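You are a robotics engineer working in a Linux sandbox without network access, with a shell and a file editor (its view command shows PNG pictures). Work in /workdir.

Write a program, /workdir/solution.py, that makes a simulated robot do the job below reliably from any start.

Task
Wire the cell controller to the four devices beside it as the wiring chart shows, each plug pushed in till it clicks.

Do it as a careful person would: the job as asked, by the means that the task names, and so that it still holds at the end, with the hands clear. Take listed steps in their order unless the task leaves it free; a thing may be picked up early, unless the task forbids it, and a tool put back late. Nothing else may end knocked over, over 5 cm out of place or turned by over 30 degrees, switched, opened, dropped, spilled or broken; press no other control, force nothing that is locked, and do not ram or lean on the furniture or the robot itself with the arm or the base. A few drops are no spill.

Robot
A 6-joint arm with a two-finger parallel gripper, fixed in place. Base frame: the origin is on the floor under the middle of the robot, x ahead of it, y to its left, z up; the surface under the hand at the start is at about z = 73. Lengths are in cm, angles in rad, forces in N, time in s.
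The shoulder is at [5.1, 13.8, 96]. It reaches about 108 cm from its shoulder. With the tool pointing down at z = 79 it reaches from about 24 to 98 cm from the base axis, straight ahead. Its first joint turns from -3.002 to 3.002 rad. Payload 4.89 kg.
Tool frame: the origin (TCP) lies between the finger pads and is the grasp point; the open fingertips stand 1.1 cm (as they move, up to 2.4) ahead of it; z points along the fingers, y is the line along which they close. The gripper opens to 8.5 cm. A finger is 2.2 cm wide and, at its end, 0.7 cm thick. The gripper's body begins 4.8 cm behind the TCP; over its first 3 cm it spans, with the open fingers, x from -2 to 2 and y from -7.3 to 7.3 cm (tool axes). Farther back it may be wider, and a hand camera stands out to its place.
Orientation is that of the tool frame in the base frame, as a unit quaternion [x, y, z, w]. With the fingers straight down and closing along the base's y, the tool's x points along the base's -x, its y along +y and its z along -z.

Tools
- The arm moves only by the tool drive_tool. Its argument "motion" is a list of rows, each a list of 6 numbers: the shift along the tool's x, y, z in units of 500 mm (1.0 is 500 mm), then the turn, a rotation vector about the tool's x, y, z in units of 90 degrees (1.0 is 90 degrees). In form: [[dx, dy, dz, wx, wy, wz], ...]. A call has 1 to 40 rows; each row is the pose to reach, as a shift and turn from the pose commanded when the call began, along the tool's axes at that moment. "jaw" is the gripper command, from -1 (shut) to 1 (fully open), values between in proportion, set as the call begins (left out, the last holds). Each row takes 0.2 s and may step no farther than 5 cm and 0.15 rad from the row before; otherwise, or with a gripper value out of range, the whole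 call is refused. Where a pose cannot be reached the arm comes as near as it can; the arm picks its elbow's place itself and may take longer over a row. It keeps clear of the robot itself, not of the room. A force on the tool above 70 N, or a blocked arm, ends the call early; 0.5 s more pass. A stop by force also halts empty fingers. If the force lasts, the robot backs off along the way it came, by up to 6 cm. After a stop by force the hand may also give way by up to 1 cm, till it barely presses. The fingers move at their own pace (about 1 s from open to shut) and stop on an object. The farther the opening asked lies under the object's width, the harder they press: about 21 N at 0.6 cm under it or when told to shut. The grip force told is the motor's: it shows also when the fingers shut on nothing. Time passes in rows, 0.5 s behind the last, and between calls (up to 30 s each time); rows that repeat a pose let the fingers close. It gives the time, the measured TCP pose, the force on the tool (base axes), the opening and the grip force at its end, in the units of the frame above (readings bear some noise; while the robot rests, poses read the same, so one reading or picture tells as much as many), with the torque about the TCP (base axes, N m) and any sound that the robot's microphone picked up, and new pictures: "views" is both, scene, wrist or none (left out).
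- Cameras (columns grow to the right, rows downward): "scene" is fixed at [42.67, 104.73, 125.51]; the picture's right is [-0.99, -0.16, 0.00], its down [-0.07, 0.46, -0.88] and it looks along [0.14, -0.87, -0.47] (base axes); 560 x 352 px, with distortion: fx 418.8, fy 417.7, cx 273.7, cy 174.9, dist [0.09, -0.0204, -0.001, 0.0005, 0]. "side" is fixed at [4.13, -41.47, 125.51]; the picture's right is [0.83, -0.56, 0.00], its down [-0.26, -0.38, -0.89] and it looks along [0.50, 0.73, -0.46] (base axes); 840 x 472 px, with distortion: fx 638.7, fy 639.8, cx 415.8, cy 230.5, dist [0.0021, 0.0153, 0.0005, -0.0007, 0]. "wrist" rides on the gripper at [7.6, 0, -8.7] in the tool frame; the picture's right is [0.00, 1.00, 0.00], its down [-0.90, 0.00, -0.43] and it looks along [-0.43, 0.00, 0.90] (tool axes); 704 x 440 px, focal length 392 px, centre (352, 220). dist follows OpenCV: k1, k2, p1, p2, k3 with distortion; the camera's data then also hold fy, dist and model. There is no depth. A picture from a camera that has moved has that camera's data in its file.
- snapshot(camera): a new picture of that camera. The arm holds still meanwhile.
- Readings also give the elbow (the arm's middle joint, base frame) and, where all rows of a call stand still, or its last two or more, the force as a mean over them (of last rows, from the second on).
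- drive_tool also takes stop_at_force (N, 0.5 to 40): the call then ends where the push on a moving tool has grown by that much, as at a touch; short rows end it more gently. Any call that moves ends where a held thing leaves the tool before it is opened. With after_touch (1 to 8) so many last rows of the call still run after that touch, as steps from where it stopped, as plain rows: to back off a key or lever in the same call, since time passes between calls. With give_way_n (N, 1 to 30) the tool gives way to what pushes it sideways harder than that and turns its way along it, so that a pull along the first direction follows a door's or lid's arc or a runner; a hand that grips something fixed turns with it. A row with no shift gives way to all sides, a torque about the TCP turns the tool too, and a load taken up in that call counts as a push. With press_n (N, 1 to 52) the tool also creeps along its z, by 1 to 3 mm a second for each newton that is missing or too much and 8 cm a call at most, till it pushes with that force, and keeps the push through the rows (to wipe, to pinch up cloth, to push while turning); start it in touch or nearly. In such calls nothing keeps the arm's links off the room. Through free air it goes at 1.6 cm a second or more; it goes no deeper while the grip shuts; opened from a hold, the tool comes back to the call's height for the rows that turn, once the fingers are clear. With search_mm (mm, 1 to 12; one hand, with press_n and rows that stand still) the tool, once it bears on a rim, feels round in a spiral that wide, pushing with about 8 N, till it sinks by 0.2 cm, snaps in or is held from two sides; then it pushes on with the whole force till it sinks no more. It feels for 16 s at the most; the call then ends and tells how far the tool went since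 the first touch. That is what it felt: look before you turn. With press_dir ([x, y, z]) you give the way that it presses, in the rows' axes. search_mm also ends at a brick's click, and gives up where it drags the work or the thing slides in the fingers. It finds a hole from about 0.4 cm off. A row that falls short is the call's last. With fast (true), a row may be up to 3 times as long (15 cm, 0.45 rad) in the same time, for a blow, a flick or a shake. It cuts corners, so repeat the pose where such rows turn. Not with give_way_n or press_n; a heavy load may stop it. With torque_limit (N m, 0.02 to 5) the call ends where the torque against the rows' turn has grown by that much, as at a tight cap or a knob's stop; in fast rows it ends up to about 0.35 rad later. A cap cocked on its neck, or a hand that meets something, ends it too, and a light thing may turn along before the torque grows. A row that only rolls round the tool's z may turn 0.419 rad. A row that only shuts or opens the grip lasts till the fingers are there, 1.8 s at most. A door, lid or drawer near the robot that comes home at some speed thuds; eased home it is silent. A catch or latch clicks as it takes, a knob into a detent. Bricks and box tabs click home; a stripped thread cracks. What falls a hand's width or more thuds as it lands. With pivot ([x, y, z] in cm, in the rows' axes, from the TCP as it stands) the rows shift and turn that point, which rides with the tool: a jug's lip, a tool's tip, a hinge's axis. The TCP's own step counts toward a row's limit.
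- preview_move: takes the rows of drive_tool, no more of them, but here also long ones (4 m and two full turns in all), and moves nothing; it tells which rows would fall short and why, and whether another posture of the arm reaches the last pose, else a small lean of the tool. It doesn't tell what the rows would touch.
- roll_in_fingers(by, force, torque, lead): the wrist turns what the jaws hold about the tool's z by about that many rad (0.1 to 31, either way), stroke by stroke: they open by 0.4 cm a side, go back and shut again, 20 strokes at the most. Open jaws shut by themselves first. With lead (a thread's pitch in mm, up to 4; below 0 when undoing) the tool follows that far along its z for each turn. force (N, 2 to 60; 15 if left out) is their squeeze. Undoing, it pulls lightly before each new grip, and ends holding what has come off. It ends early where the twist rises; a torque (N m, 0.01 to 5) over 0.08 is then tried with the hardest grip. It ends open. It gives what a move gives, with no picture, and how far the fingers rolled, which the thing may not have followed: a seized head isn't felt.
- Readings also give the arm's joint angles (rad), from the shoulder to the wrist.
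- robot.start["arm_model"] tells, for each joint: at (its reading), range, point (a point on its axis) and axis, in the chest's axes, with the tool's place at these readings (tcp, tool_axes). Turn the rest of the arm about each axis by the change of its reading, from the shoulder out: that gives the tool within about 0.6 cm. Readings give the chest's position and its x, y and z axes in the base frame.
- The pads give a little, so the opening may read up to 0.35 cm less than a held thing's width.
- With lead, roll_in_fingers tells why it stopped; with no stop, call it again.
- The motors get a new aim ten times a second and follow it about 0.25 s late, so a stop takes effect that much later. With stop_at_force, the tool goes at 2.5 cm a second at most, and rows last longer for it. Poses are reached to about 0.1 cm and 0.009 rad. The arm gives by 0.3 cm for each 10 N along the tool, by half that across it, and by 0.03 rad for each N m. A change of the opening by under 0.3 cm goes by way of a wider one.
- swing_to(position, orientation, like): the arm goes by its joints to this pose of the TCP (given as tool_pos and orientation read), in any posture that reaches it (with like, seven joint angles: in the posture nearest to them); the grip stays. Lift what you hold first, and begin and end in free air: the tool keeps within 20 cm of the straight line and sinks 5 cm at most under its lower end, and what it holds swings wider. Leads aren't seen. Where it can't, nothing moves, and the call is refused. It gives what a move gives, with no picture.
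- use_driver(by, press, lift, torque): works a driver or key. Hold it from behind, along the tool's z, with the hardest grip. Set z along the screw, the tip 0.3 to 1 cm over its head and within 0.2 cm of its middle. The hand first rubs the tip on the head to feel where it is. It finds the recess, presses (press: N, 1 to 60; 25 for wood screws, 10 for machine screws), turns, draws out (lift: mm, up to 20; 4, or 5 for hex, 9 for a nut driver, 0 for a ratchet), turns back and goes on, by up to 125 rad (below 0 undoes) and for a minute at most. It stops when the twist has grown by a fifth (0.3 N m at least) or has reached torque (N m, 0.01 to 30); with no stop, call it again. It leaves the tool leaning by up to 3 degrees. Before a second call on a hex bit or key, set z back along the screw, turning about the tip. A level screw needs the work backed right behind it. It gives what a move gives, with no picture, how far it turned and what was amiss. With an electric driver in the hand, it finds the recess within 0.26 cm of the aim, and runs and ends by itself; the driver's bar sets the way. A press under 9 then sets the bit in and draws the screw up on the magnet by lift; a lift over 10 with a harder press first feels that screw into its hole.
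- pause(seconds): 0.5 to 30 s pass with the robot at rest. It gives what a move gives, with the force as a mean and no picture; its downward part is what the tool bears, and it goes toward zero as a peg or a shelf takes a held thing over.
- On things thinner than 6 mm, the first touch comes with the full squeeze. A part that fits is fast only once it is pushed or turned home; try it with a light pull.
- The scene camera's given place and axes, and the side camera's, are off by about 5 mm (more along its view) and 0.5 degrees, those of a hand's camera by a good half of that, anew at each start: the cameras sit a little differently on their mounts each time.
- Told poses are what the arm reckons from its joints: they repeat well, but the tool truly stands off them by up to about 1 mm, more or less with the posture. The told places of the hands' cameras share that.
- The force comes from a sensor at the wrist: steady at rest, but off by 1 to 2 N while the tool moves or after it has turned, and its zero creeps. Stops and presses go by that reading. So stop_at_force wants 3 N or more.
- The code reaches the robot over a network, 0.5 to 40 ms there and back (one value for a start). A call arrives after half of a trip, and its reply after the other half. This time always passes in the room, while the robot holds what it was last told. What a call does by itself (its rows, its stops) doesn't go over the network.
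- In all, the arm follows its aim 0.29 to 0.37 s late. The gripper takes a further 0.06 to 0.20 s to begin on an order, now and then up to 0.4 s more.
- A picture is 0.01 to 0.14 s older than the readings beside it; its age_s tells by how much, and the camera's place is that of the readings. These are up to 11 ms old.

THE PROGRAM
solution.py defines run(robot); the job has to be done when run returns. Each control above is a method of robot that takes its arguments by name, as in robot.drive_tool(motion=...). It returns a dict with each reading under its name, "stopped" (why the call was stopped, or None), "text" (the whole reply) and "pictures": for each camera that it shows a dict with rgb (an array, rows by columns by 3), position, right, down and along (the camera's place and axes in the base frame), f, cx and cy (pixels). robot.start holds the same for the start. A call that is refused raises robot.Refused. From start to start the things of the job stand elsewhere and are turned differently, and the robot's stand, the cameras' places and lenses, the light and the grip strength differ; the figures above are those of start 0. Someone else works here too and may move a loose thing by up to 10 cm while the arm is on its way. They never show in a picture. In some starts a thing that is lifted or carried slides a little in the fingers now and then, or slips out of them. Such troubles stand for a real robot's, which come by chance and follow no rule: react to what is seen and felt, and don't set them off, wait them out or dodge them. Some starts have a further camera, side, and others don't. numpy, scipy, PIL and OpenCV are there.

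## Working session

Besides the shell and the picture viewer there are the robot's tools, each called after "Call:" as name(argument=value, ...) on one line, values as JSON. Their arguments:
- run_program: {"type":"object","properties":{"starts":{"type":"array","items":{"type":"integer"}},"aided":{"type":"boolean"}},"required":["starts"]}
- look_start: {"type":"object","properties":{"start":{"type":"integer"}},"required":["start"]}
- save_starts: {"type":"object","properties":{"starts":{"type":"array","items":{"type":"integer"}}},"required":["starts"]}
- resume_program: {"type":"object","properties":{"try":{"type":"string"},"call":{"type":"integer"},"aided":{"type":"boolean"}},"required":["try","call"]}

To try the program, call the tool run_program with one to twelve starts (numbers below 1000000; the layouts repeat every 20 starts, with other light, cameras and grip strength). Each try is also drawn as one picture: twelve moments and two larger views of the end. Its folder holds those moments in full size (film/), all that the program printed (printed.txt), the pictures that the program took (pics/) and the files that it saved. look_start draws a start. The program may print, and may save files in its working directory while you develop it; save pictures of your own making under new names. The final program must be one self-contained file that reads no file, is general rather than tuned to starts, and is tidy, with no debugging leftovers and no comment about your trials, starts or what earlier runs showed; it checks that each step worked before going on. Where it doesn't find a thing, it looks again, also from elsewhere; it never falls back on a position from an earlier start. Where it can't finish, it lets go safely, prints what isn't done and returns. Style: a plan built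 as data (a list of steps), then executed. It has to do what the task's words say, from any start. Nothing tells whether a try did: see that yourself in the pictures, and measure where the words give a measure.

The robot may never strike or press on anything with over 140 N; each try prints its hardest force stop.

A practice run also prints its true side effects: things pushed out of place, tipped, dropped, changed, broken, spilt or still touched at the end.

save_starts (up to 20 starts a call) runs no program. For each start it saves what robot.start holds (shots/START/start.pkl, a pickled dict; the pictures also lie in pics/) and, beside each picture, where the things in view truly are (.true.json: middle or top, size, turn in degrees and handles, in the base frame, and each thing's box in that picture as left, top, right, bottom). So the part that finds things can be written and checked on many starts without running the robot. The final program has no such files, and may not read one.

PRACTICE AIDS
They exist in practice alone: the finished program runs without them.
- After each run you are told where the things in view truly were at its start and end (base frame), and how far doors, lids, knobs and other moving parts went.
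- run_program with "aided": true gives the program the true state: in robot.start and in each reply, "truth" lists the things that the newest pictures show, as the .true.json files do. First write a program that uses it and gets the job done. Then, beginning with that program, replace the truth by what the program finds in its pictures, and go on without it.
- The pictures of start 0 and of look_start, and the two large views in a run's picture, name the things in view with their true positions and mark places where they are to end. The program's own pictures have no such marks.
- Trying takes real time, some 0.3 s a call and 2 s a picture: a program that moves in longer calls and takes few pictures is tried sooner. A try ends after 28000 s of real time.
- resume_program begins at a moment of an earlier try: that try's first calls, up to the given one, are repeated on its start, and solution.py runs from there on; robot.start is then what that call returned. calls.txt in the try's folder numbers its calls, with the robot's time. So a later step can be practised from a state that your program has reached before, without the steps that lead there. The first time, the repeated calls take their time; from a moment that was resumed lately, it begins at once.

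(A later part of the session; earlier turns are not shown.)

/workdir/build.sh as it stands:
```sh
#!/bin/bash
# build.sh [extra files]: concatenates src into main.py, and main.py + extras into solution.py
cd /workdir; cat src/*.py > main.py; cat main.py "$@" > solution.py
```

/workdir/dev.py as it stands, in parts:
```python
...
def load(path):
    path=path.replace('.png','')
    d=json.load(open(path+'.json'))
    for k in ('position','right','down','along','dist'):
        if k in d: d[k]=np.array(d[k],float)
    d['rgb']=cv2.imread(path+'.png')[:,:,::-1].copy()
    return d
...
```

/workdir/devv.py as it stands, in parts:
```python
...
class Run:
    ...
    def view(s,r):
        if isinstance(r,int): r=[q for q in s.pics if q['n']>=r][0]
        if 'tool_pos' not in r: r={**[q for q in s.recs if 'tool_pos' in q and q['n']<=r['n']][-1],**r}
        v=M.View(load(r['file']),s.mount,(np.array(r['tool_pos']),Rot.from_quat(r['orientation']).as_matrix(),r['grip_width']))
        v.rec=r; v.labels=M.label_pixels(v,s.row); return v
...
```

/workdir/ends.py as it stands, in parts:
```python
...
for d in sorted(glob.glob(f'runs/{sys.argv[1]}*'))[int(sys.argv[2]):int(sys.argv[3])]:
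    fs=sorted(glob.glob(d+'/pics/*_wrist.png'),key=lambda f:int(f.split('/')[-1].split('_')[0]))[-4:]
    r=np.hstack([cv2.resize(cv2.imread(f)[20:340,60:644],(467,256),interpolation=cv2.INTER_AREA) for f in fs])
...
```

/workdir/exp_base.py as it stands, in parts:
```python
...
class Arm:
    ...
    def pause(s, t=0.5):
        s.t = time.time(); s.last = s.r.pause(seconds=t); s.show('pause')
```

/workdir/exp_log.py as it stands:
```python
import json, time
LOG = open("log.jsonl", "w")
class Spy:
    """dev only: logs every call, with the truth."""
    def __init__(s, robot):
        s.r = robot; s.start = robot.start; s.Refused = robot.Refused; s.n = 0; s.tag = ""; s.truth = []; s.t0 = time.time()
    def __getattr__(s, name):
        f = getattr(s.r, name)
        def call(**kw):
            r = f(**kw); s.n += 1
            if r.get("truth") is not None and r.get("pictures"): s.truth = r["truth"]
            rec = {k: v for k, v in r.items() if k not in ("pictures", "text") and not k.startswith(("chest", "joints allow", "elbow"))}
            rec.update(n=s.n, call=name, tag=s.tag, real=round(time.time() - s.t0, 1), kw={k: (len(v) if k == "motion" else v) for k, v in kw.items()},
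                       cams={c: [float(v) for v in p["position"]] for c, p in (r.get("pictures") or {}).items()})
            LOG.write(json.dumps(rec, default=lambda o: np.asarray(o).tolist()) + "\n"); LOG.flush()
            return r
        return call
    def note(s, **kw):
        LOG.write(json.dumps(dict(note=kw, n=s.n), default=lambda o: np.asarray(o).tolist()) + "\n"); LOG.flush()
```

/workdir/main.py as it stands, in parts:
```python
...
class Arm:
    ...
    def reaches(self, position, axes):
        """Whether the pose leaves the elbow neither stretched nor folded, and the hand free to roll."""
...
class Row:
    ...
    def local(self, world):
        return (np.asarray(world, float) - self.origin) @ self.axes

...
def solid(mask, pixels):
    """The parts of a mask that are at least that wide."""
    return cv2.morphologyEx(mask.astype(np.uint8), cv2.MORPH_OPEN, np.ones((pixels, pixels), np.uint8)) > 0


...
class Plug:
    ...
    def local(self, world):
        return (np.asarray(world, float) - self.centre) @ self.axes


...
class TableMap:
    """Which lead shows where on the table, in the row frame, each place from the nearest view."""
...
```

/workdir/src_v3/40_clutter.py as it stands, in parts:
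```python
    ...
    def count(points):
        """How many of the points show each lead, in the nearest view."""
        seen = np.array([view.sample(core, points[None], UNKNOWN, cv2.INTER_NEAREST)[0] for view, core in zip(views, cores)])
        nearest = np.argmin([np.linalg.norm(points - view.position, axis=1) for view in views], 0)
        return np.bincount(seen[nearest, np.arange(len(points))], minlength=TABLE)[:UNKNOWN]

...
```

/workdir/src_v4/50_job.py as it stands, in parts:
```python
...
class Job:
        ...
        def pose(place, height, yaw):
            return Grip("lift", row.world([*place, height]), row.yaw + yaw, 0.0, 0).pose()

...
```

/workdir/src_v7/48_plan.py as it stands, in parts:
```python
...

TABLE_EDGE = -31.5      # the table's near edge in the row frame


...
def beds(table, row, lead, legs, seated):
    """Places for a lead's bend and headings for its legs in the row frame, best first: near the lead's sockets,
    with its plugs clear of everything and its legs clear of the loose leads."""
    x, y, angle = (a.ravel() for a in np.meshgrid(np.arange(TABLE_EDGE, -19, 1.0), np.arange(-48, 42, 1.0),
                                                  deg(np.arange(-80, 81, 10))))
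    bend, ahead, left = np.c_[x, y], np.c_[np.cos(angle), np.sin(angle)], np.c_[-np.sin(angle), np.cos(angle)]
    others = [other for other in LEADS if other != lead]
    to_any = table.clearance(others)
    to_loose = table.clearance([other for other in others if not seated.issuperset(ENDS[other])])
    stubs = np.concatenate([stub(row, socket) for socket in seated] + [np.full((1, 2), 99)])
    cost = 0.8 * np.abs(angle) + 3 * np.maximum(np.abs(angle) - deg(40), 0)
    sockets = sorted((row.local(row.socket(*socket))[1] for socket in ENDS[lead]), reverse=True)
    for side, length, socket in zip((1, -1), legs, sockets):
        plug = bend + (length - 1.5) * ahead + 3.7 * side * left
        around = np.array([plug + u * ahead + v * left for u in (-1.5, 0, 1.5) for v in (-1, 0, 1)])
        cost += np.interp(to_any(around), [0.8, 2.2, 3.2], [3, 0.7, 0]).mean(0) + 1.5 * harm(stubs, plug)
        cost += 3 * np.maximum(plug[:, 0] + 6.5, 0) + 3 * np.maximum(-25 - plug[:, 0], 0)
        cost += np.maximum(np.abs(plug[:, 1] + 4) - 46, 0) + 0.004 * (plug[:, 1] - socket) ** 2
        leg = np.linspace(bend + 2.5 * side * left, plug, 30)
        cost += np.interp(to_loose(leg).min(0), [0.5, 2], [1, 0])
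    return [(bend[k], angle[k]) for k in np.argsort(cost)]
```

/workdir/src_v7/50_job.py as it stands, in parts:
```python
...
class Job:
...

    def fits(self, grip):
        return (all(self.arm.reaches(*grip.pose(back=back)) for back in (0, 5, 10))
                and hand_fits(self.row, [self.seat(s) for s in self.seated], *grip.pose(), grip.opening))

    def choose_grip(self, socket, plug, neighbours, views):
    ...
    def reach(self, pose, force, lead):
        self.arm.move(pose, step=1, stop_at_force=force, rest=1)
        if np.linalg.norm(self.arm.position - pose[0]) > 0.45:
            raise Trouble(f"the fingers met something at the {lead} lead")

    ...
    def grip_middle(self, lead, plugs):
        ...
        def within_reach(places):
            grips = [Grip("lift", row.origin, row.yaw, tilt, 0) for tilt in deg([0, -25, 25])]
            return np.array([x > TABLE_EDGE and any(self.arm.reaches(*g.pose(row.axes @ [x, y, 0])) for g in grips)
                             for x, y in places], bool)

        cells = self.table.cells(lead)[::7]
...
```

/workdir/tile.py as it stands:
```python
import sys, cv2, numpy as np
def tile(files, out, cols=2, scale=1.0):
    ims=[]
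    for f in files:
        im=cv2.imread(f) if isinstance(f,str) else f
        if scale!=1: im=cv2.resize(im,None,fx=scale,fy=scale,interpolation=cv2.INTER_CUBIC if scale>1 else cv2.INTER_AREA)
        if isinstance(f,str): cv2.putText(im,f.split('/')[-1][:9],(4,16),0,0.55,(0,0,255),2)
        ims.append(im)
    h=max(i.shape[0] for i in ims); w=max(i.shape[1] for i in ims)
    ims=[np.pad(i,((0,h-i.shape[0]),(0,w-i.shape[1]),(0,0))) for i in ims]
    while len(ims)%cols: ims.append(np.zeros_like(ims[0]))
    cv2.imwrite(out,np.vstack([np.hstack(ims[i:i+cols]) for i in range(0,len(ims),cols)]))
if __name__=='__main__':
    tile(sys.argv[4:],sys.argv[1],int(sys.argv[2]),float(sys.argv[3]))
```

```bash
cd /workdir && awk 'NR>=336{printf "%s:%.1f ", $1, $2-p} {p=$2}' runs/027_start195/calls.txt; echo; grep -v "drive_tool$" runs/027_start195/calls.txt | head; ls runs/027_start195/pics/*wrist.png | sed 's/.*\///; s/_wrist.png//' | sort -n | tail -62 | tr '\n' ' '; ls runs/027_start195/film
```

```text
336:3.5 337:1.8 338:1.8 339:3.6 340:1.6 341:2.4 342:0.6 343:0.5 344:0.7 345:1.5 346:3.5 347:2.2 348:2.4 349:2.4 350:2.4 351:4.8 352:1.7 353:1.8 354:3.5 355:1.6 356:2.2 357:1.3 358:1.0 359:15.5 360:8.7 361:16.3 362:2.1 363:1.5 364:1.5 365:3.4 366:2.2 367:2.4 368:2.4 369:2.4 370:4.3 371:1.8 372:2.0 373:7.7 374:1.3 375:2.2 376:1.6 377:1.3 378:3.4 379:2.6 380:2.4 381:2.4 382:2.3 383:4.6 384:1.8 385:1.7 386:7.0 387:1.3 388:2.2 389:1.4 390:1.5 391:1.2 392:1.0 393:3.1 394:2.3 395:4.8 396:1.4 397:1.5 398:1.8 399:1.7 400:1.0 401:5.7 402:1.7 403:1.0 404:1.0 405:1.1 406:1.2 407:2.9 408:3.1 409:2.3 410:2.4 411:2.4 412:4.7 413:1.8 414:1.8 415:6.9 416:1.2 417:2.2 418:2.0 419:1.6 420:1.1 421:1.4 422:3.5 423:2.8 424:2.4 425:2.3 426:2.4 427:4.8 428:1.8 429:1.8 430:5.5 431:1.2 432:2.3 433:2.5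 434:1.5 435:1.6 436:1.4 437:3.5 438:3.1 439:2.3 440:2.4 441:2.3 442:4.6 443:1.8 444:1.8 445:5.4 446:1.2 447:2.3 448:1.9 449:1.7 450:1.4 451:1.3 452:3.3 453:2.4 454:5.2 455:1.5 456:1.4 457:1.8 458:1.7 459:1.0 460:6.0 461:1.4 462:1.1 463:1.0 464:1.5 465:2.7 466:2.3 467:2.1 468:2.2 469:2.1 
366 367 382 383 384 385 387 388 389 390 398 399 400 401 402 403 404 405 419 420 421 422 423 424 425 426 432 433 434 435 436 437 438 440 462 463 464 466 467 468 469 470 478 479 480 481 482 483 484 485 494 495 496 497 498 499 500 501 523 524 525 526 00_0s.png
01_49s.png
02_98s.png
03_141s.png
04_200s.png
05_279s.png
06_438s.png
07_610s.png
08_805s.png
09_942s.png
10_1100s.png
11_1243s.png
```

```bash
cd /workdir && cat > pp.py <<'E'
import sys,cv2,numpy as np
from tile import tile
d=sys.argv[1]; ims=[]
for n in sys.argv[2].split(','):
    im=cv2.resize(cv2.imread(f'runs/{d}/pics/{int(n):03d}_wrist.png'),(560,350),interpolation=cv2.INTER_AREA); cv2.putText(im,n,(5,20),0,.7,(255,255,255),2); ims.append(im)
tile(ims,'v/a.png',3)
E
python pp.py 027_start195 383,387,388,389,390,399,403,404,405
```

```text
(no output)
```

View /workdir/v/a.png

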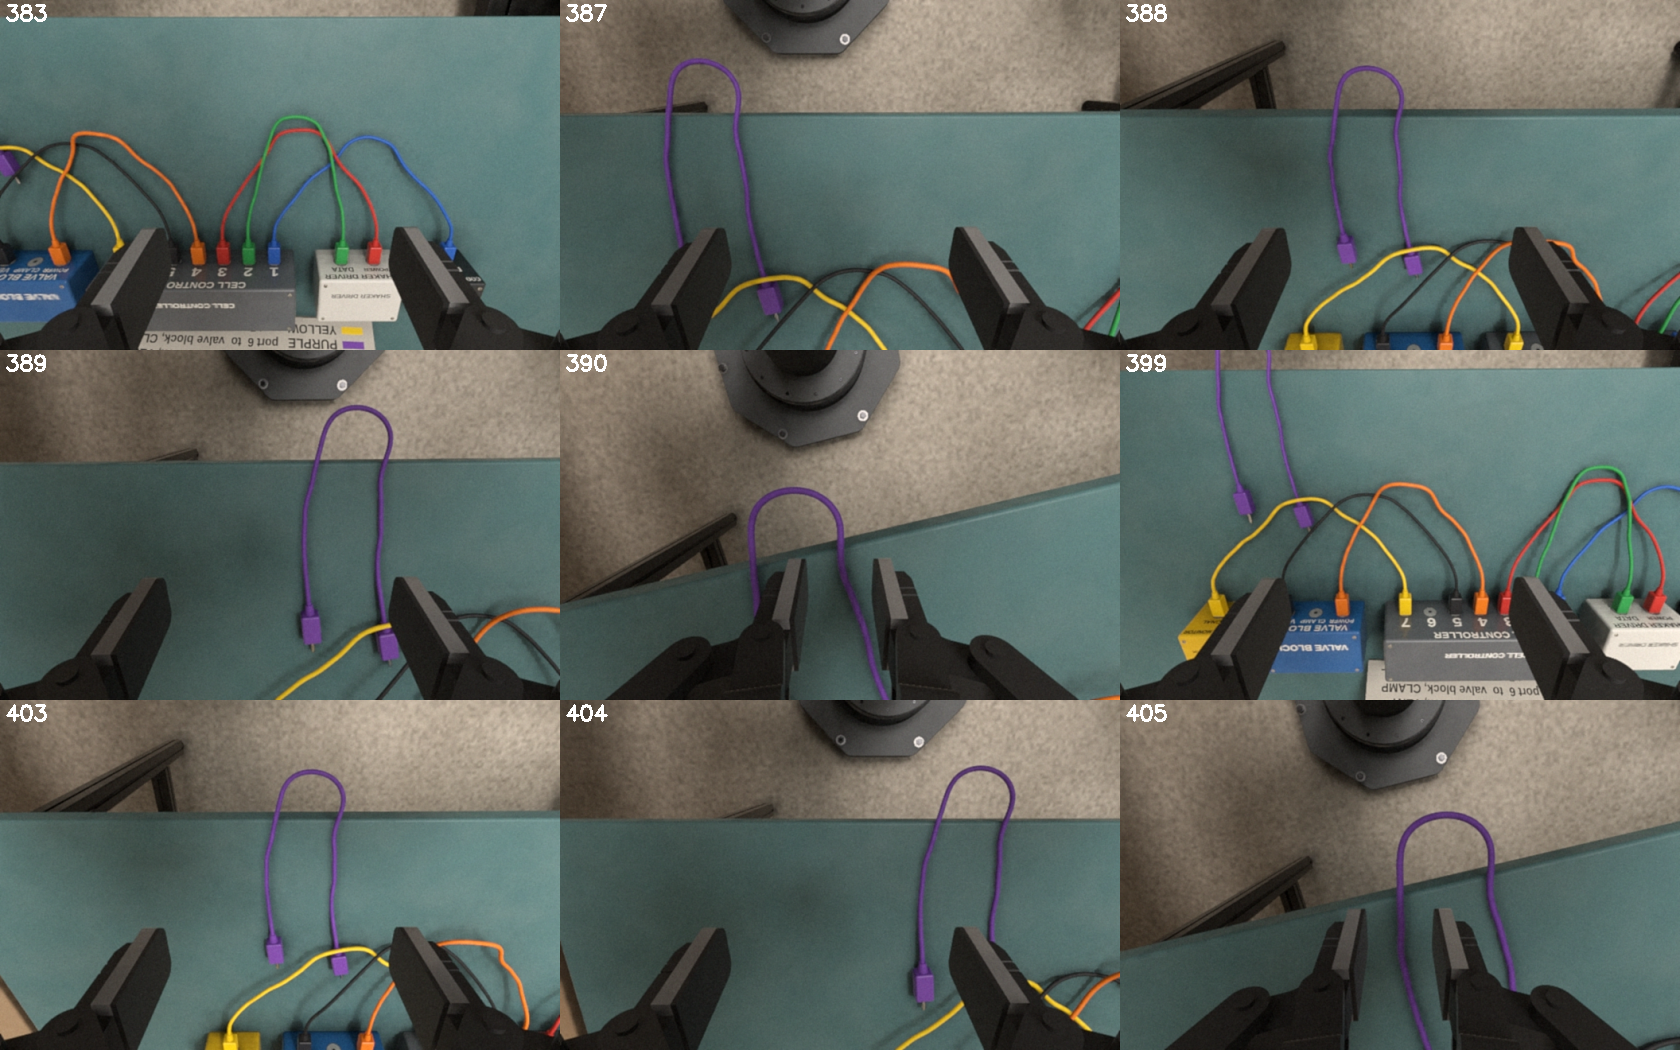

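```bash
cd /workdir && cat mkres.py; cat > solution.py <<'E'
def run(robot):
    print(robot.start["text"][:1500])
    for cam in ("scene", "wrist", "side"):
        try: robot.snapshot(camera=cam)
        except Exception as e: print(cam, e)
    print(robot.pause(seconds=0.5)["text"][:1200])
E
```

```text
from devv import *
import sys,pickle,os
# mkres.py EXP.py RUN:CALL ... : solution.py for resume_program; EXP defines go(job, info)
st=pickle.load(open(glob.glob('shots/*/start.pkl')[0],'rb')); S=[]
for a in sys.argv[2:]:
    run,n=a.split(':'); n=int(n); R=Run(run); r=[r for r in R.recs if r['n']==n and 'tool_pos' in r][0]
    notes=[q['note'] for q in R.recs if 'note' in q and q['n']<=n]; last=lambda k:([q[k] for q in notes if k in q] or [None])[-1]
    S.append(dict(name=a,pos=r['tool_pos'],row=[R.row.origin.tolist(),R.row.yaw,R.row.offsets],mount=R.mount.tolist(),seated=last('seated') or [],lift=last("lift"),held=last("held"),way=last('way'),lead=r['tag'].split()[0]))
model={k:np.asarray(v).tolist() for k,v in st['arm_model'].items()}
os.system('./build.sh exp_log.py exp_dev.py')
open('solution.py','a').write(f'''
STATES={S!r}
{open(sys.argv[1]).read()}
def run(robot):
    spy=Spy(robot); spy.start={{**robot.start,"arm_model":{model!r},"chest position":{np.asarray(st["chest position"]).tolist()!r}}}
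    info=min(STATES,key=lambda s:np.linalg.norm(np.subtract(s["pos"],robot.start["tool_pos"])))
    job=Job(spy); job.row=Row(np.array(info["row"][0]),*info["row"][1:]); job.arm.mount=np.array(info["mount"]); job.seated=set(map(tuple,info["seated"]))
    spy.note(row=info["row"],mount=info["mount"])
    try: go(job,info)
    except Exception: traceback.print_exc(file=__import__("sys").stdout)
    print("END real", round(time.time() - spy.t0), "calls", spy.n, dict(CNT))
''')
```

Call:
resume_program(try="027_start195", call=341)

```text
start 195: the program ran to its end; ended at 910 s after 4 calls; force stops 2, the hardest at 70 N; side effects: none; picture: runs/028_start195/film.png
truly, at the start (base frame, cm): blue lead middle [42.6, 46.1, 73.4]; blue plug middle [55.3, 47.4, 73.7], turned -87.0 degrees; blue plug middle [52.5, 43.4, 73.7], turned -85.0 degrees; green lead middle [42.4, 50.9, 73.4]; green plug middle [50.5, 59.3, 73.7], turned -55.0 degrees; green plug middle [53.1, 55.7, 73.7], turned -55.0 degrees; red lead middle [47.9, 38.0, 73.3]; red plug middle [59.3, 36.5, 73.7], turned -109.0 degrees; red plug middle [57.9, 32.3, 73.7], turned -109.0 degrees; orange lead middle [39.3, 20.8, 73.4]; orange plug middle [50.7, 18.8, 73.7], turned -111.0 degrees; orange plug middle [49.0, 14.5, 73.7], turned -111.0 degrees; black lead middle [46.0, 21.6, 73.9]; black plug middle [56.7, 25.9, 73.7], turned -78.0 degrees; black plug middle [57.6, 21.6, 73.7], turned -78.0 degrees; purple lead middle [34.6, -2.9, 73.3]
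truly, at the end (base frame, cm): blue lead middle [50.6, 47.3, 74.5]; blue plug middle [60.3, 59.0, 75.8], turned -89.0 degrees; blue plug middle [60.3, 35.7, 75.8], turned -90.0 degrees; green lead middle [49.2, 38.6, 74.5]; green plug middle [60.3, 44.8, 75.8], turned -90.0 degrees; green plug middle [60.3, 32.3, 75.9], turned -90.0 degrees; red lead middle [50.0, 39.1, 74.3]; red plug middle [60.1, 49.2, 75.8], turned -90.0 degrees; red plug middle [60.1, 28.9, 75.8], turned -90.0 degrees; orange lead middle [49.8, 15.8, 74.9]; orange plug middle [60.1, 25.5, 75.8], turned -90.0 degrees; orange plug middle [60.1, 6.8, 75.8], turned -90.0 degrees; black lead middle [50.5, 10.6, 74.7]; black plug middle [60.3, 22.1, 75.8], turned -89.0 degrees; black plug middle [60.3, -0.8, 75.8], turned -90.0 degrees; purple lead middle [35.8, -1.4, 73.3]
t: 908.7
tool_pos: [30.74, 1.27, 75.67]
orientation: [0.116, 0.988, 0.012, -0.106]
contact_force: [-0.3, 0.8, 0.2]
wrist_torque: [-0.1, 0.01, 0.03]
grip_width: 1.4
grip_force: 0.0
joint angles: [-0.464, 0.089, 0.0, 2.712, 2.594, 1.62, -0.225]
elbow: [9.7, -1.11, 138.29]
joints allow a turn about the tool's z of: [3.142, -2.793]
chest position: [-0.08, 0.03, 95.99]
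chest axes: [[1.0, 0.0, 0.0008], [0.0, 1.0, -0.0003], [-0.0008, 0.0003, 1.0]]
stops so far: 1, the hardest at 70 N
stopped in row 5: the force on the tool passed its limit at 70 N (the readings are from after the stop); the commanded pose is now the measured one
t: 909.8
tool_pos: [30.8, 1.26, 75.74]
orientation: [0.116, 0.988, 0.013, -0.106]
contact_force: [-0.1, -0.9, -0.8]
mean force: [-33.43, 18.36, 177.98]
wrist_torque: [0.11, 0.02, -0.03]
grip_width: 1.4
grip_force: 0.0
joint angles: [-0.466, 0.086, 0.0, 2.712, 2.59, 1.618, -0.227]
elbow: [9.58, -1.01, 138.3]
chest position: [-0.08, 0.03, 95.99]
chest axes: [[1.0, 0.0, 0.0009], [0.0, 1.0, -0.0004], [-0.0009, 0.0004, 1.0]]
stops so far: 2, the hardest at 70 N
stopped: the force on the tool passed its limit at 70 N (the readings are from after the stop); the commanded pose is now the measured one
```

```bash
cd /workdir; ./build.sh; ls runs/028_start195 runs/028_start195/pics | tail -20; python - <<'E'
from scipy.spatial.transform import Rotation as R
import numpy as np,cv2,glob
A=R.from_quat([0.116, 0.988, 0.012, -0.106]).as_matrix(); print(A.round(2)); p=np.array([30.74,1.27,75.67])
for x in(-1.1,1.1):
  for y in (-1.45,1.45): print((p+A@[x,y,2.4]).round(2))
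fs=sorted(glob.glob('runs/028_start195/pics/*.png'))[-3:]; print(fs)
ims=[cv2.resize(cv2.imread(f),(840,500)) for f in fs]
while len(ims)<4: ims.append(cv2.resize(cv2.imread(sorted(glob.glob('runs/028_start195/film/*'))[-1]),(840,500)))
cv2.imwrite('v/a.png',np.vstack([np.hstack(ims[:2]),np.hstack(ims[2:])]))
E
```

```text
runs/028_start195:
calls.txt
film
film.png
pics
printed.txt
solution.py

runs/028_start195/pics:
394_scene.json
394_scene.png
395_wrist.json
395_wrist.png
396_side.json
396_side.png
[[-0.95  0.23 -0.21]
 [ 0.23  0.97  0.05]
 [ 0.21 -0.   -0.98]]
[30.95 -0.27 73.09]
[31.63  2.55 73.09]
[28.86  0.22 73.56]
[29.53  3.05 73.56]
['runs/028_start195/pics/394_scene.png', 'runs/028_start195/pics/395_wrist.png', 'runs/028_start195/pics/396_side.png']
```

View /workdir/v/a.png

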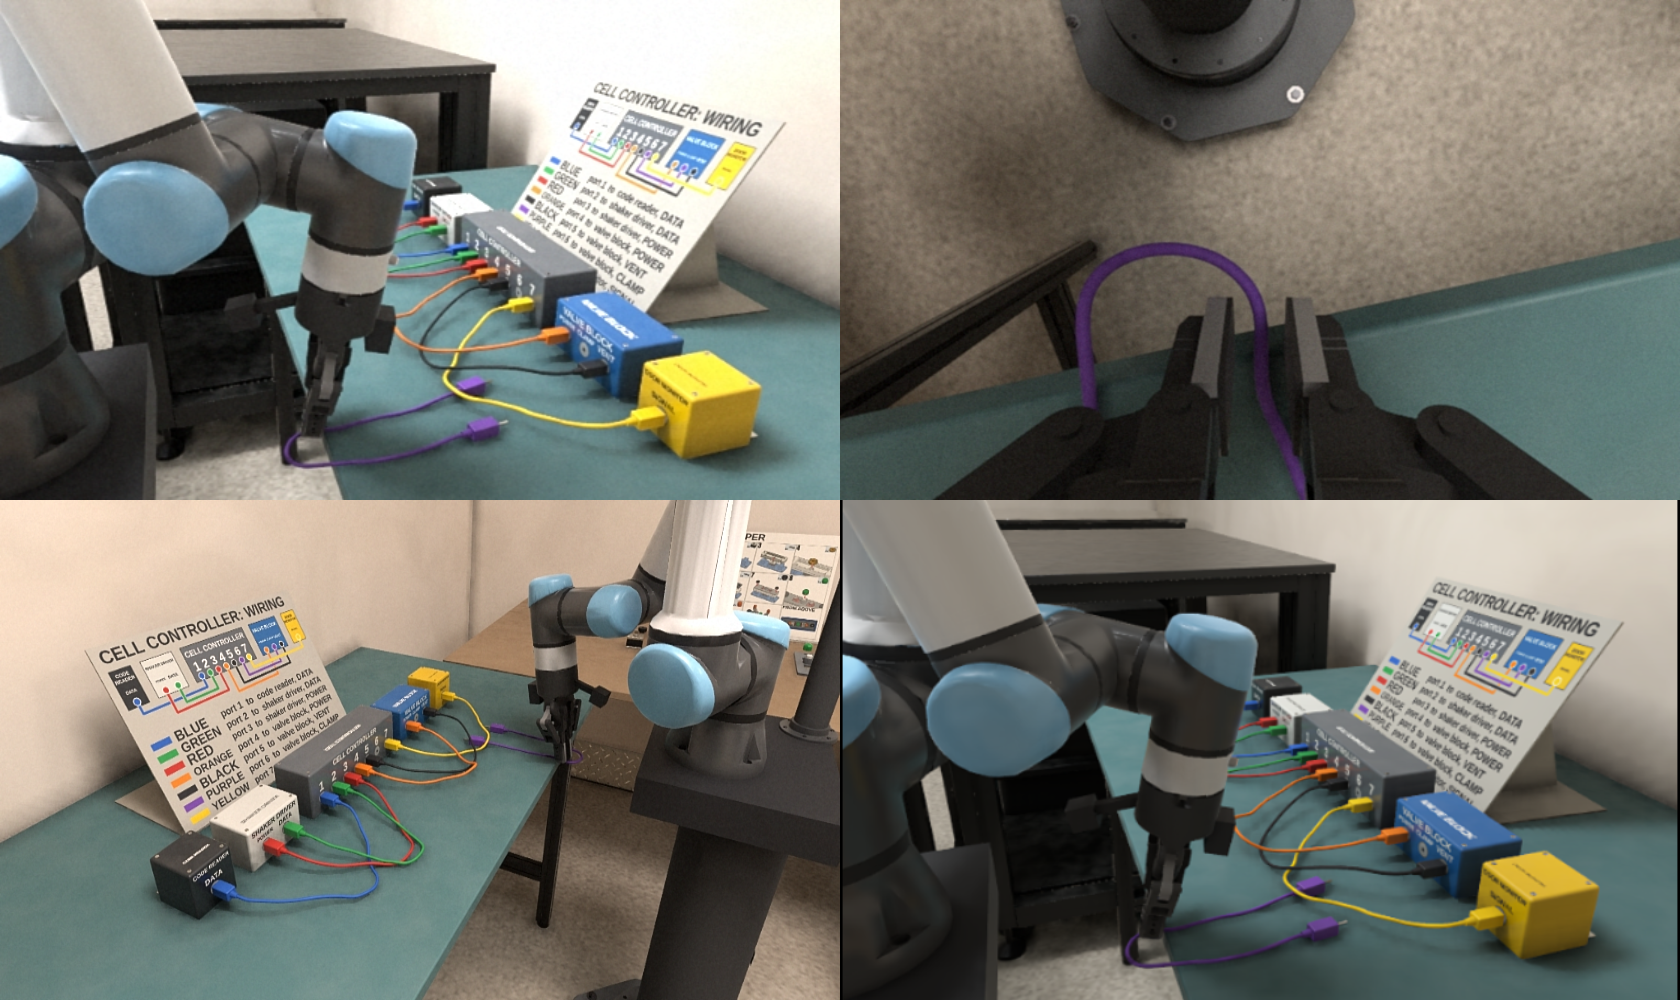

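```bash
cd /workdir && cat > solution.py <<'E'
import numpy as np
from scipy.spatial.transform import Rotation as R
def run(robot):
    S={'r':robot.start}
    def go(p,q=None,n=1,rest=2,**k):
        r=S['r']; A=R.from_quat(r['orientation']); P=np.array(S.get('aim',r['tool_pos']))
        d=A.inv().apply(np.array(p)-P); w=(A.inv()*q).as_rotvec() if q is not None else np.zeros(3)
        rows=[[*(d*min(i/n,1)/50),*(w*min(i/n,1)/(np.pi/2))] for i in range(1,n+rest+1)]
        S['r']=r=robot.drive_tool(motion=[[float(v) for v in x] for x in rows],**k); S['aim']=r['tool_pos'] if r['stopped'] else p
        return r
    def probe(name,x,y,q,z0):
        go([*S['r']['tool_pos'][:2],77.5],n=2,rest=1); go([x,y,77.5],q,n=5); go([x,y,z0+.35],n=3); out=[]
        for dz in (.25,.15,.1,.05,0,-.05,-.1,-.15,-.2,-.3,-.4):
            r=go([x,y,z0+dz],rest=4); f=r.get('mean force',r['contact_force'])
            out.append(f"{r['tool_pos'][2]-z0:+.2f}:{f[2]:.0f}"+('STOP' if r['stopped'] else ''))
            if r['stopped']: break
        print(name,' '.join(out))
    q=R.from_quat(robot.start['orientation']); z=75.58
    probe('same',30.74,1.27,q,z)
    probe('x+1',31.74,1.27,q,z)
    probe('y+4',30.74,5.3,q,z)
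    probe('y+4,x+1',31.74,5.3,q,z)
    probe('y+4,x+3',33.74,5.3,q,z)
    probe('y+4,x-1',29.9,5.3,q,z)
    probe('y+8,x+6',36.74,9.3,q,z)
    probe('y+24 edge',30.74,25.3,q,z) if go([33,17,80],n=4) and go([30.74,25.3,80],n=4) else 0
    q0=R.from_quat([0,1,0,0])
    probe('y+24 edge flat',30.2,25.3,q0,75.4)
    probe('y+24 inner flat',34,25.3,q0,75.4)
    go([34,25.3,85],n=3)
    print(S['r']['text'][-200:])
E
```

```text
(no output)
```

Call:
resume_program(try="027_start195", call=341)

```text
start 195: the program ran to its end; ended at 1142 s after 143 calls; force stops 3, the hardest at 70 N; side effects: none; picture: runs/029_start195/film.png
truly, at the start (base frame, cm): blue lead middle [42.6, 46.1, 73.4]; blue plug middle [55.3, 47.4, 73.7], turned -87.0 degrees; blue plug middle [52.5, 43.4, 73.7], turned -85.0 degrees; green lead middle [42.4, 50.9, 73.4]; green plug middle [50.5, 59.3, 73.7], turned -55.0 degrees; green plug middle [53.1, 55.7, 73.7], turned -55.0 degrees; red lead middle [47.9, 38.0, 73.3]; red plug middle [59.3, 36.5, 73.7], turned -109.0 degrees; red plug middle [57.9, 32.3, 73.7], turned -109.0 degrees; orange lead middle [39.3, 20.8, 73.4]; orange plug middle [50.7, 18.8, 73.7], turned -111.0 degrees; orange plug middle [49.0, 14.5, 73.7], turned -111.0 degrees; black lead middle [46.0, 21.6, 73.9]; black plug middle [56.7, 25.9, 73.7], turned -78.0 degrees; black plug middle [57.6, 21.6, 73.7], turned -78.0 degrees; purple lead middle [34.6, -2.9, 73.3]
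truly, at the end (base frame, cm): blue lead middle [50.6, 47.3, 74.5]; blue plug middle [60.3, 59.0, 75.8], turned -89.0 degrees; blue plug middle [60.3, 35.7, 75.8], turned -90.0 degrees; green lead middle [49.2, 38.6, 74.5]; green plug middle [60.3, 44.8, 75.8], turned -90.0 degrees; green plug middle [60.3, 32.3, 75.9], turned -90.0 degrees; red lead middle [50.0, 39.1, 74.3]; red plug middle [60.1, 49.2, 75.8], turned -90.0 degrees; red plug middle [60.1, 28.9, 75.8], turned -90.0 degrees; orange lead middle [49.8, 15.8, 74.9]; orange plug middle [60.1, 25.5, 75.8], turned -90.0 degrees; orange plug middle [60.1, 6.8, 75.8], turned -90.0 degrees; black lead middle [50.5, 10.6, 74.7]; black plug middle [60.3, 22.1, 75.8], turned -89.0 degrees; black plug middle [60.3, -0.8, 75.8], turned -90.0 degrees; purple lead middle [35.8, -1.4, 73.3]
same +0.08:-0 +0.00:1 +0.00:3 +0.00:3 -0.01:7 -0.01:7 -0.02:11 -0.02:11 -0.03:15 -0.04:19 -0.05:22
x+1 +0.06:0 +0.01:2 +0.01:3 +0.01:3 +0.01:7 +0.01:7 +0.01:11 +0.01:11 +0.01:15 +0.01:19 +0.00:22
y+4 +0.04:1 +0.03:3 +0.03:3 +0.03:7 +0.03:7 +0.03:11 +0.03:11 +0.02:14 +0.02:15 +0.01:18 +0.01:22
y+4,x+1 +0.03:1 +0.02:3 +0.02:7 +0.02:7 +0.02:10 +0.02:11 +0.02:14 +0.02:14 +0.02:18 +0.01:21 +0.01:25
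y+4,x+3 +0.03:-0 +0.01:3 +0.00:7 +0.00:7 +0.00:11 +0.00:10 +0.00:14 +0.00:14 +0.00:17 +0.00:21 +0.00:24
y+4,x-1 +0.02:-0 -0.09:-0 -0.19:-0 -0.19:-0 -0.30:-0 -0.30:0 -0.39:0 -0.39:0 -0.49:-0 -0.59:-0 -0.67:-1
y+8,x+6 +0.01:1 +0.01:3 +0.01:6 +0.01:6 -0.01:9 -0.01:9 -0.01:13 -0.01:13 -0.01:16 -0.01:20 -0.01:23
y+24 edge -0.03:-0 -0.09:1 -0.09:1 -0.17:1 -0.24:1 -0.24:1 -0.32:1 -0.41:0 -0.41:0 -0.53:1 -0.62:2
y+24 edge flat +0.00:-1 -0.10:-0 -0.18:-1 -0.18:-0 -0.29:-0 -0.29:-0 -0.37:-1 -0.37:-1 -0.50:-0 -0.60:-0 -0.70:-0
y+24 inner flat +0.04:-0 +0.03:3 +0.03:6 +0.03:6 +0.03:9 +0.03:9 +0.03:11 +0.03:11 +0.03:15 +0.02:17 +0.02:21
.51]
joints allow a turn about the tool's z of: [2.618, -3.316]
chest position: [-0.01, 0.01, 96.0]
chest axes: [[1.0, 0.0, 0.0], [0.0, 1.0, 0.0], [0.0, 0.0, 1.0]]
stops so far: 3, the hardest at 70 N
```

```bash
cd /workdir; cat > solution.py <<'E'
import numpy as np
from scipy.spatial.transform import Rotation as R
def run(robot):
    S={'r':robot.start}; rng=np.random.default_rng(0)
    def go(p,q=None,n=1,rest=2,**k):
        r=S['r']; A=R.from_quat(r['orientation']); P=np.array(r['tool_pos'])
        d=A.inv().apply(np.array(p)-P); w=(A.inv()*q).as_rotvec() if q is not None else np.zeros(3)
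        rows=[[*(d*min(i/n,1)/50),*(w*min(i/n,1)/(np.pi/2))] for i in range(1,n+rest+1)]
        S['r']=r=robot.drive_tool(motion=[[float(v) for v in x] for x in rows],**k)
        return r
    q=R.from_quat(robot.start['orientation'])
    for i in range(6):
        r=go([30.74,1.27,77.5],q,n=2); print(r['tool_pos'],bool(r['stopped']),end=' ')
        if not r['stopped']: break
    print()
    def hover(name,x,y,spread):
        for i in range(4):
            if not go([*S['r']['tool_pos'][:2],78.5],q,n=2)['stopped']: break
        go([x,y,78.5],q,n=5); go([x,y,76.2],q,n=3); out=[]
        for i in range(70):
            p=[x+rng.uniform(-spread,spread),y+rng.uniform(-.1,.1),75.6+rng.uniform(.05,.3)]
            r=go(p,q)
            if r['stopped']: out.append(np.round(np.subtract(r['tool_pos'],[x,y,75.58]),2).tolist())
        print(name,len(out),out[:8])
    hover('same',30.74,1.27,.3)
    hover('edge no cable',30.74,7,.3)
    hover('edge wide',31.2,7,1.5)
    hover('inner cable',35,1.0,.3)
    hover('inner no cable',35,8,1)
    go([35,8,85],n=3)
E
```

```text
(no output)
```

Call:
resume_program(try="027_start195", call=341)

```text
start 195: the program ran to its end; ended at 1373 s after 369 calls; force stops 3, the hardest at 70 N; side effects: none; picture: runs/030_start195/film.png
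truly, at the start (base frame, cm): blue lead middle [42.6, 46.1, 73.4]; blue plug middle [55.3, 47.4, 73.7], turned -87.0 degrees; blue plug middle [52.5, 43.4, 73.7], turned -85.0 degrees; green lead middle [42.4, 50.9, 73.4]; green plug middle [50.5, 59.3, 73.7], turned -55.0 degrees; green plug middle [53.1, 55.7, 73.7], turned -55.0 degrees; red lead middle [47.9, 38.0, 73.3]; red plug middle [59.3, 36.5, 73.7], turned -109.0 degrees; red plug middle [57.9, 32.3, 73.7], turned -109.0 degrees; orange lead middle [39.3, 20.8, 73.4]; orange plug middle [50.7, 18.8, 73.7], turned -111.0 degrees; orange plug middle [49.0, 14.5, 73.7], turned -111.0 degrees; black lead middle [46.0, 21.6, 73.9]; black plug middle [56.7, 25.9, 73.7], turned -78.0 degrees; black plug middle [57.6, 21.6, 73.7], turned -78.0 degrees; purple lead middle [34.6, -2.9, 73.3]
truly, at the end (base frame, cm): blue lead middle [50.6, 47.3, 74.5]; blue plug middle [60.3, 59.0, 75.8], turned -89.0 degrees; blue plug middle [60.3, 35.7, 75.8], turned -90.0 degrees; green lead middle [49.2, 38.6, 74.5]; green plug middle [60.3, 44.8, 75.8], turned -90.0 degrees; green plug middle [60.3, 32.3, 75.9], turned -90.0 degrees; red lead middle [50.0, 39.1, 74.3]; red plug middle [60.1, 49.2, 75.8], turned -90.0 degrees; red plug middle [60.1, 28.9, 75.8], turned -90.0 degrees; orange lead middle [49.8, 15.8, 74.9]; orange plug middle [60.1, 25.5, 75.8], turned -90.0 degrees; orange plug middle [60.1, 6.8, 75.8], turned -90.0 degrees; black lead middle [50.5, 10.6, 74.7]; black plug middle [60.3, 22.1, 75.8], turned -89.0 degrees; black plug middle [60.3, -0.8, 75.8], turned -90.0 degrees; purple lead middle [35.8, -1.4, 73.3]
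[30.76, 1.26, 75.76] True [30.81, 1.24, 75.75] True [30.68, 1.29, 77.31] False 
same 0 []
edge no cable 0 []
edge wide 0 []
inner cable 0 []
inner no cable 0 []
```

```bash
cd /workdir && ./build.sh; cat > t_edge.py <<'E'
from devv import *
import os,collections
out=[]; stops=collections.Counter(); near=[]
for d in sorted(glob.glob('runs/02[56]_start*')):
    try: R=Run(os.path.basename(d))
    except Exception: continue
    vs=[R.view(q) for q in R.pics if q['tag'].endswith('scan')][:4]
    T=M.TableMap(vs,R.row); m=M.solid(T.table,9); x=T.places[:,0,0][np.argmax(m,0)][m.any(0)]
    out.append(f"{d[14:]}:{np.median(x):.1f}/{np.percentile(x,10):.1f}/{np.percentile(x,90):.1f}")
    for r in R.recs:
        if r.get('stopped'): stops[__import__('re').sub(r'[\d.]+','#',r['stopped'])[:110]]+=1
        if 'lift' in r.get('note',{}): near.append(round(R.row.local(r['note']['lift']['tip'])[0],1))
print(' '.join(out)); print(stops); print(len(near),sorted(map(float,near))[:25])
E
python t_edge.py
```

```text
120:-29.8/-29.9/-29.8 121:-29.9/-29.9/-29.8 123:-29.8/-29.9/-29.8 125:-29.8/-29.9/-29.8 126:-29.8/-29.9/-29.8 127:-29.9/-29.9/-29.8 128:-29.8/-29.9/-29.8 129:-29.9/-29.9/-29.8 137:-29.8/-29.9/-29.8 138:-29.9/-29.9/-29.8 139:-29.8/-29.9/-29.8 142:-29.8/-29.8/-29.5 144:-29.9/-29.9/-29.8 147:-29.9/-29.9/-29.8 148:-29.9/-29.9/-29.8 150:-29.8/-29.8/-29.8 151:-29.8/-29.9/-29.8 152:-29.8/-29.9/-29.8 153:-29.9/-29.9/-29.8 154:-29.9/-29.9/-29.8 155:-29.8/-29.9/-29.8 156:-29.9/-29.9/-29.8 175:-29.8/-29.9/-29.8
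Counter({'stopped in row #: the force on the tool changed by as much as was asked; the commanded pose now lies on the ro': 9, 'stopped in row #: it sank and bears again, or is held from two sides; the commanded pose is now the measured o': 3, 'stopped in row #: the held thing left the tool; the commanded pose is now the measured one': 2})
80 [-31.4, -31.3, -31.3, -31.3, -31.3, -31.2, -31.2, -31.2, -31.2, -31.2, -31.2, -31.2, -31.1, -31.0, -30.6, -30.2, -29.9, -29.7, -29.1, -28.8, -28.8, -28.7, -28.5, -27.8, -27.7]
```

```bash
cd /workdir && python - <<'E'
def sub(p,a,b):
    p='src/'+p; s=open(p).read(); assert s.count(a)==1,(p,a,s.count(a)); open(p,'w').write(s.replace(a,b))
sub('48_plan.py',"""TABLE_EDGE = -31.5      # the table's near edge in the row frame
""","""TABLE_EDGE = -30.0      # the table's near edge in the row frame
EDGE_MARGIN = 2.5       # fingers that reach down for a cable keep this far from it
""")
sub('48_plan.py',"""    x, y, angle = (a.ravel() for a in np.meshgrid(np.arange(TABLE_EDGE, -19, 1.0), np.arange(-48, 42, 1.0),
""","""    x, y, angle = (a.ravel() for a in np.meshgrid(np.arange(TABLE_EDGE - 1.5, -19, 1.0), np.arange(-48, 42, 1.0),
""")
sub('50_job.py',"""    def fits(self, grip):
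        return (all(""","""    def fits(self, grip):
        if grip.use in ("pull", "lift") and self.row.local(grip.tip)[0] < TABLE_EDGE + EDGE_MARGIN:
            return False
        return (all(""")
sub('50_job.py',"""            return np.array([x > TABLE_EDGE and any(self.arm.reaches(*g.pose(row.axes @ [x, y, 0])) for g in grips)
                             for x, y in places], bool)
""","""            return np.array([x > TABLE_EDGE + EDGE_MARGIN
                             and any(self.arm.reaches(*grip.pose(row.axes @ [x, y, 0])) for grip in grips)
                             for x, y in places], bool)
""")
sub('50_job.py',"""        if np.linalg.norm(self.arm.position - pose[0]) > 0.45:
""","""        if np.linalg.norm(self.arm.position - pose[0]) > 0.45 or "passed its limit" in self.arm.reply["text"]:
""")
E
./build.sh
python - <<'E'
import cv2,glob,numpy as np
rows=[]
for s in (168,179):
    d=f'runs/027_start{s}'
    fs=sorted(glob.glob(d+'/pics/*_wrist.png'),key=lambda f:int(f.split('/')[-1].split('_')[0]))[-4:]
    rows.append(np.hstack([cv2.resize(cv2.imread(f)[0:340,60:644],(467,272),interpolation=cv2.INTER_AREA) for f in fs]))
rows.append(np.hstack([cv2.resize(cv2.imread(sorted(glob.glob(f'runs/027_start{s}/film/*'))[-1]),(934,584)) for s in (168,179)]))
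cv2.imwrite('v/a.png',np.vstack(rows))
E
```

```text
(no output)
```

View /workdir/v/a.png

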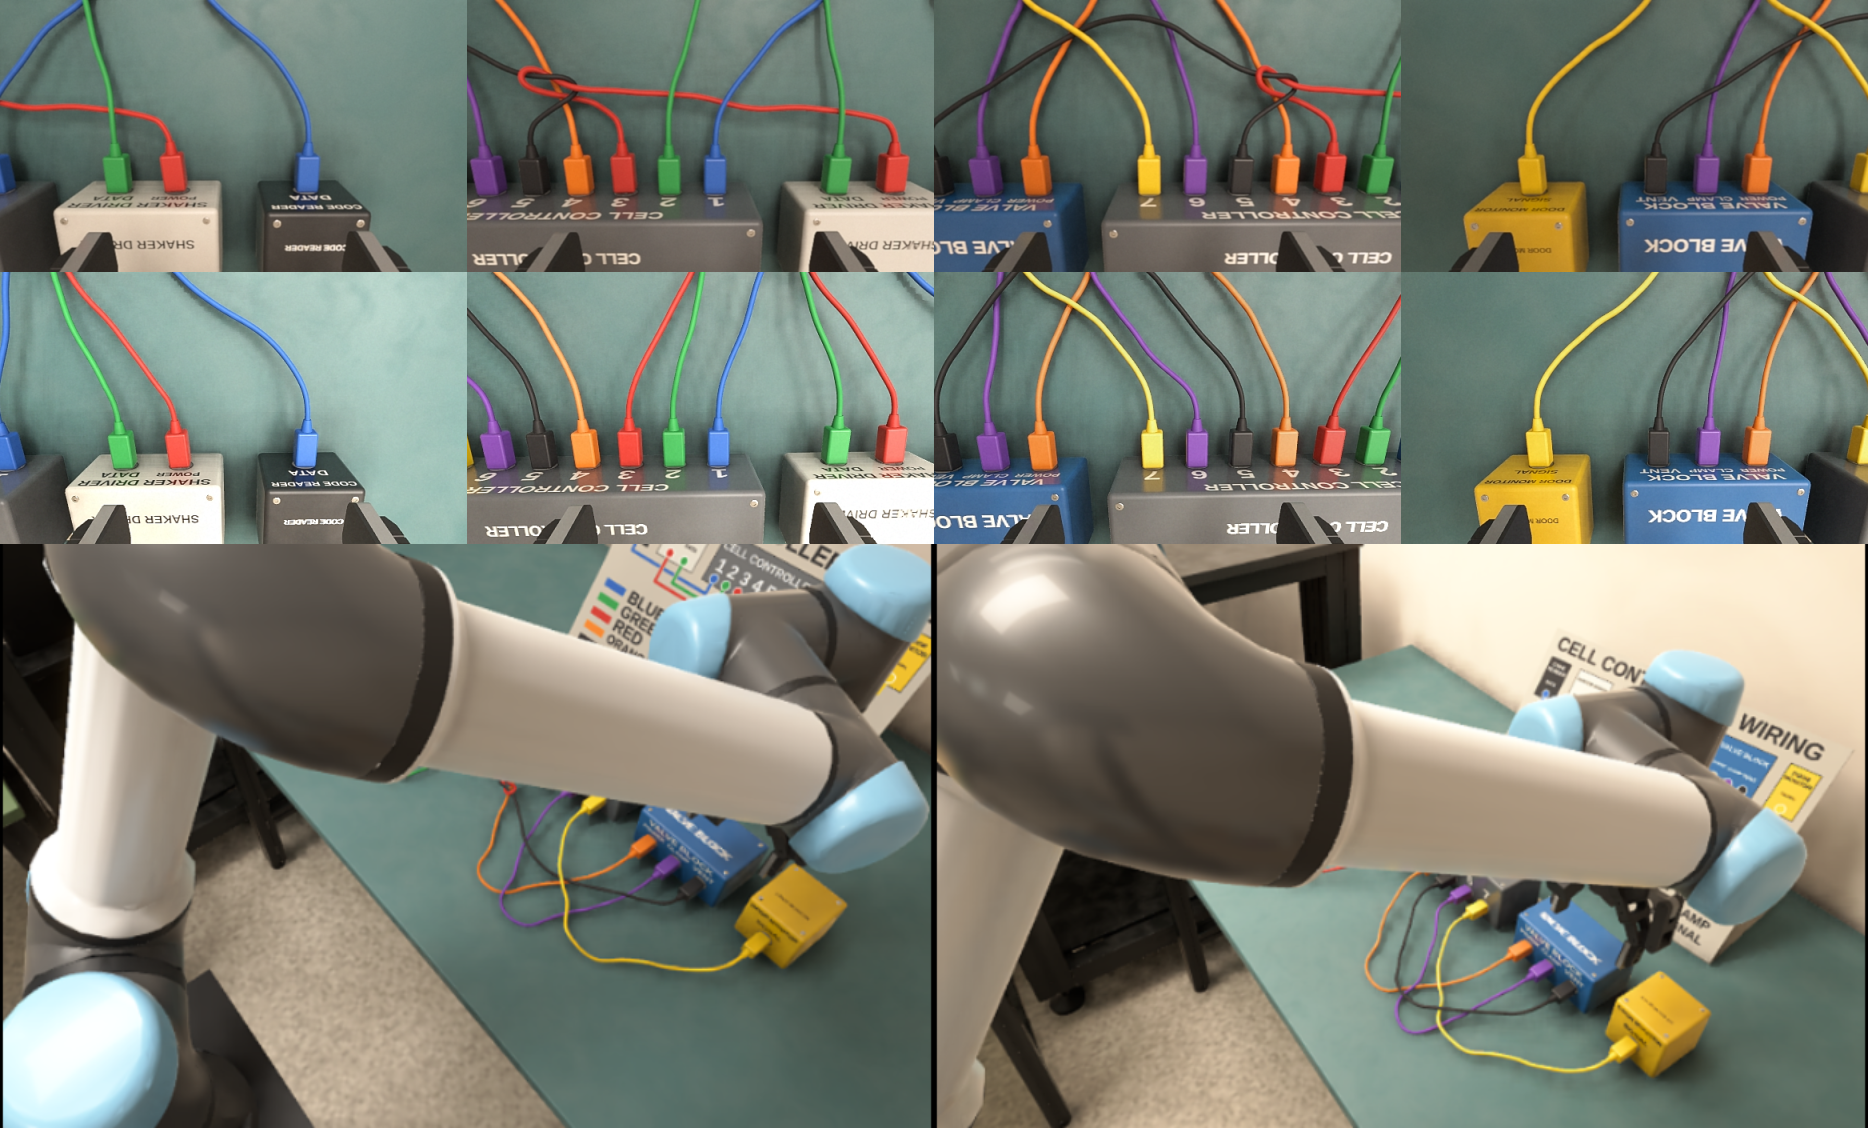

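```bash
cd /workdir && python - <<'E'
import glob,json,numpy as np
d='runs/027_start168'
for f in sorted(glob.glob(d+'/pics/*_wrist.json'),key=lambda f:int(f.split('/')[-1].split('_')[0]))[8:75]:
    j=json.load(open(f)); p=j['position']; print(f.split('/')[-1][:3],f"{p[0]-66.5:.0f},{p[1]-15.5:.0f},{p[2]-73:.0f}",end=' | ')
E
```

```text
010 -29,-33,37 | 012 -29,-11,37 | 013 -29,11,37 | 015 -29,33,37 | 016 -16,20,25 | 018 -26,12,24 | 019 -16,4,25 | 020 -21,11,14 | 040 -29,33,37 | 041 -29,11,37 | 042 -29,-11,37 | 044 -29,-33,37 | 045 -11,15,25 | 047 -21,7,24 | 048 -11,-1,25 | 049 -15,11,14 | 069 -29,33,37 | 071 -29,11,37 | 072 -29,-11,37 | 073 -29,-33,37 | 075 -13,-1,25 | 076 -23,-9,24 | 078 -13,-17,25 | 079 -18,-9,14 | 097 -29,33,37 | 098 -29,11,37 | 099 -29,-11,37 | 101 -29,-33,37 | 102 -13,-5,25 | 103 -23,-13,24 | 105 -13,-21,25 | 106 -17,-9,15 | 123 -29,-33,37 | 125 -29,-11,37 | 126 -29,11,37 | 127 -29,33,37 | 128 -19,-20,25 | 130 -29,-28,24 | 131 -19,-36,25 | 132 -24,-26,14 | 149 -29,-33,37 | 151 -29,-11,37 | 152 -29,11,37 | 153 -29,33,37 | 154 -18,-21,25 | 155 -28,-29,24 | 157 -18,-37,25 | 158 -18,-22,14 | 175 -29,-33,37 | 176 -29,-11,37 | 177 -29,11,37 | 178 -29,33,37 | 179 -13,5,25 | 180 -23,-3,24 | 181 -13,-11,25 | 183 -15,11,14 | 202 -29,-33,37 | 203 -29,-11,37 | 204 -29,11,37 | 205 -29,33,37 | 206 -8,9,25 | 207 -18,2,24 | 208 -8,-7,25 | 210 -21,11,8 | 217 -29,33,37 | 218 -29,11,37 | 220 -29,-11,37 | 
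```

```bash
cd /workdir && ls runs/027_start168/pics/*wrist.png | sed 's/.*\///; s/_wrist.png//' | sort -n | awk '$1>216 && $1<345' | tr '\n' ' '; python pp.py 027_start168 013,176,177,180,183,204,207,210,218
```

```text
217 218 220 221 222 223 224 225 232 233 234 235 236 237 238 240 252 254 255 256 257 258 259 260 277 278 279 281 282 283 284 285 297 299 300 301 302 303 304 305 321 322 323 324 325 326 327 328 344 
```

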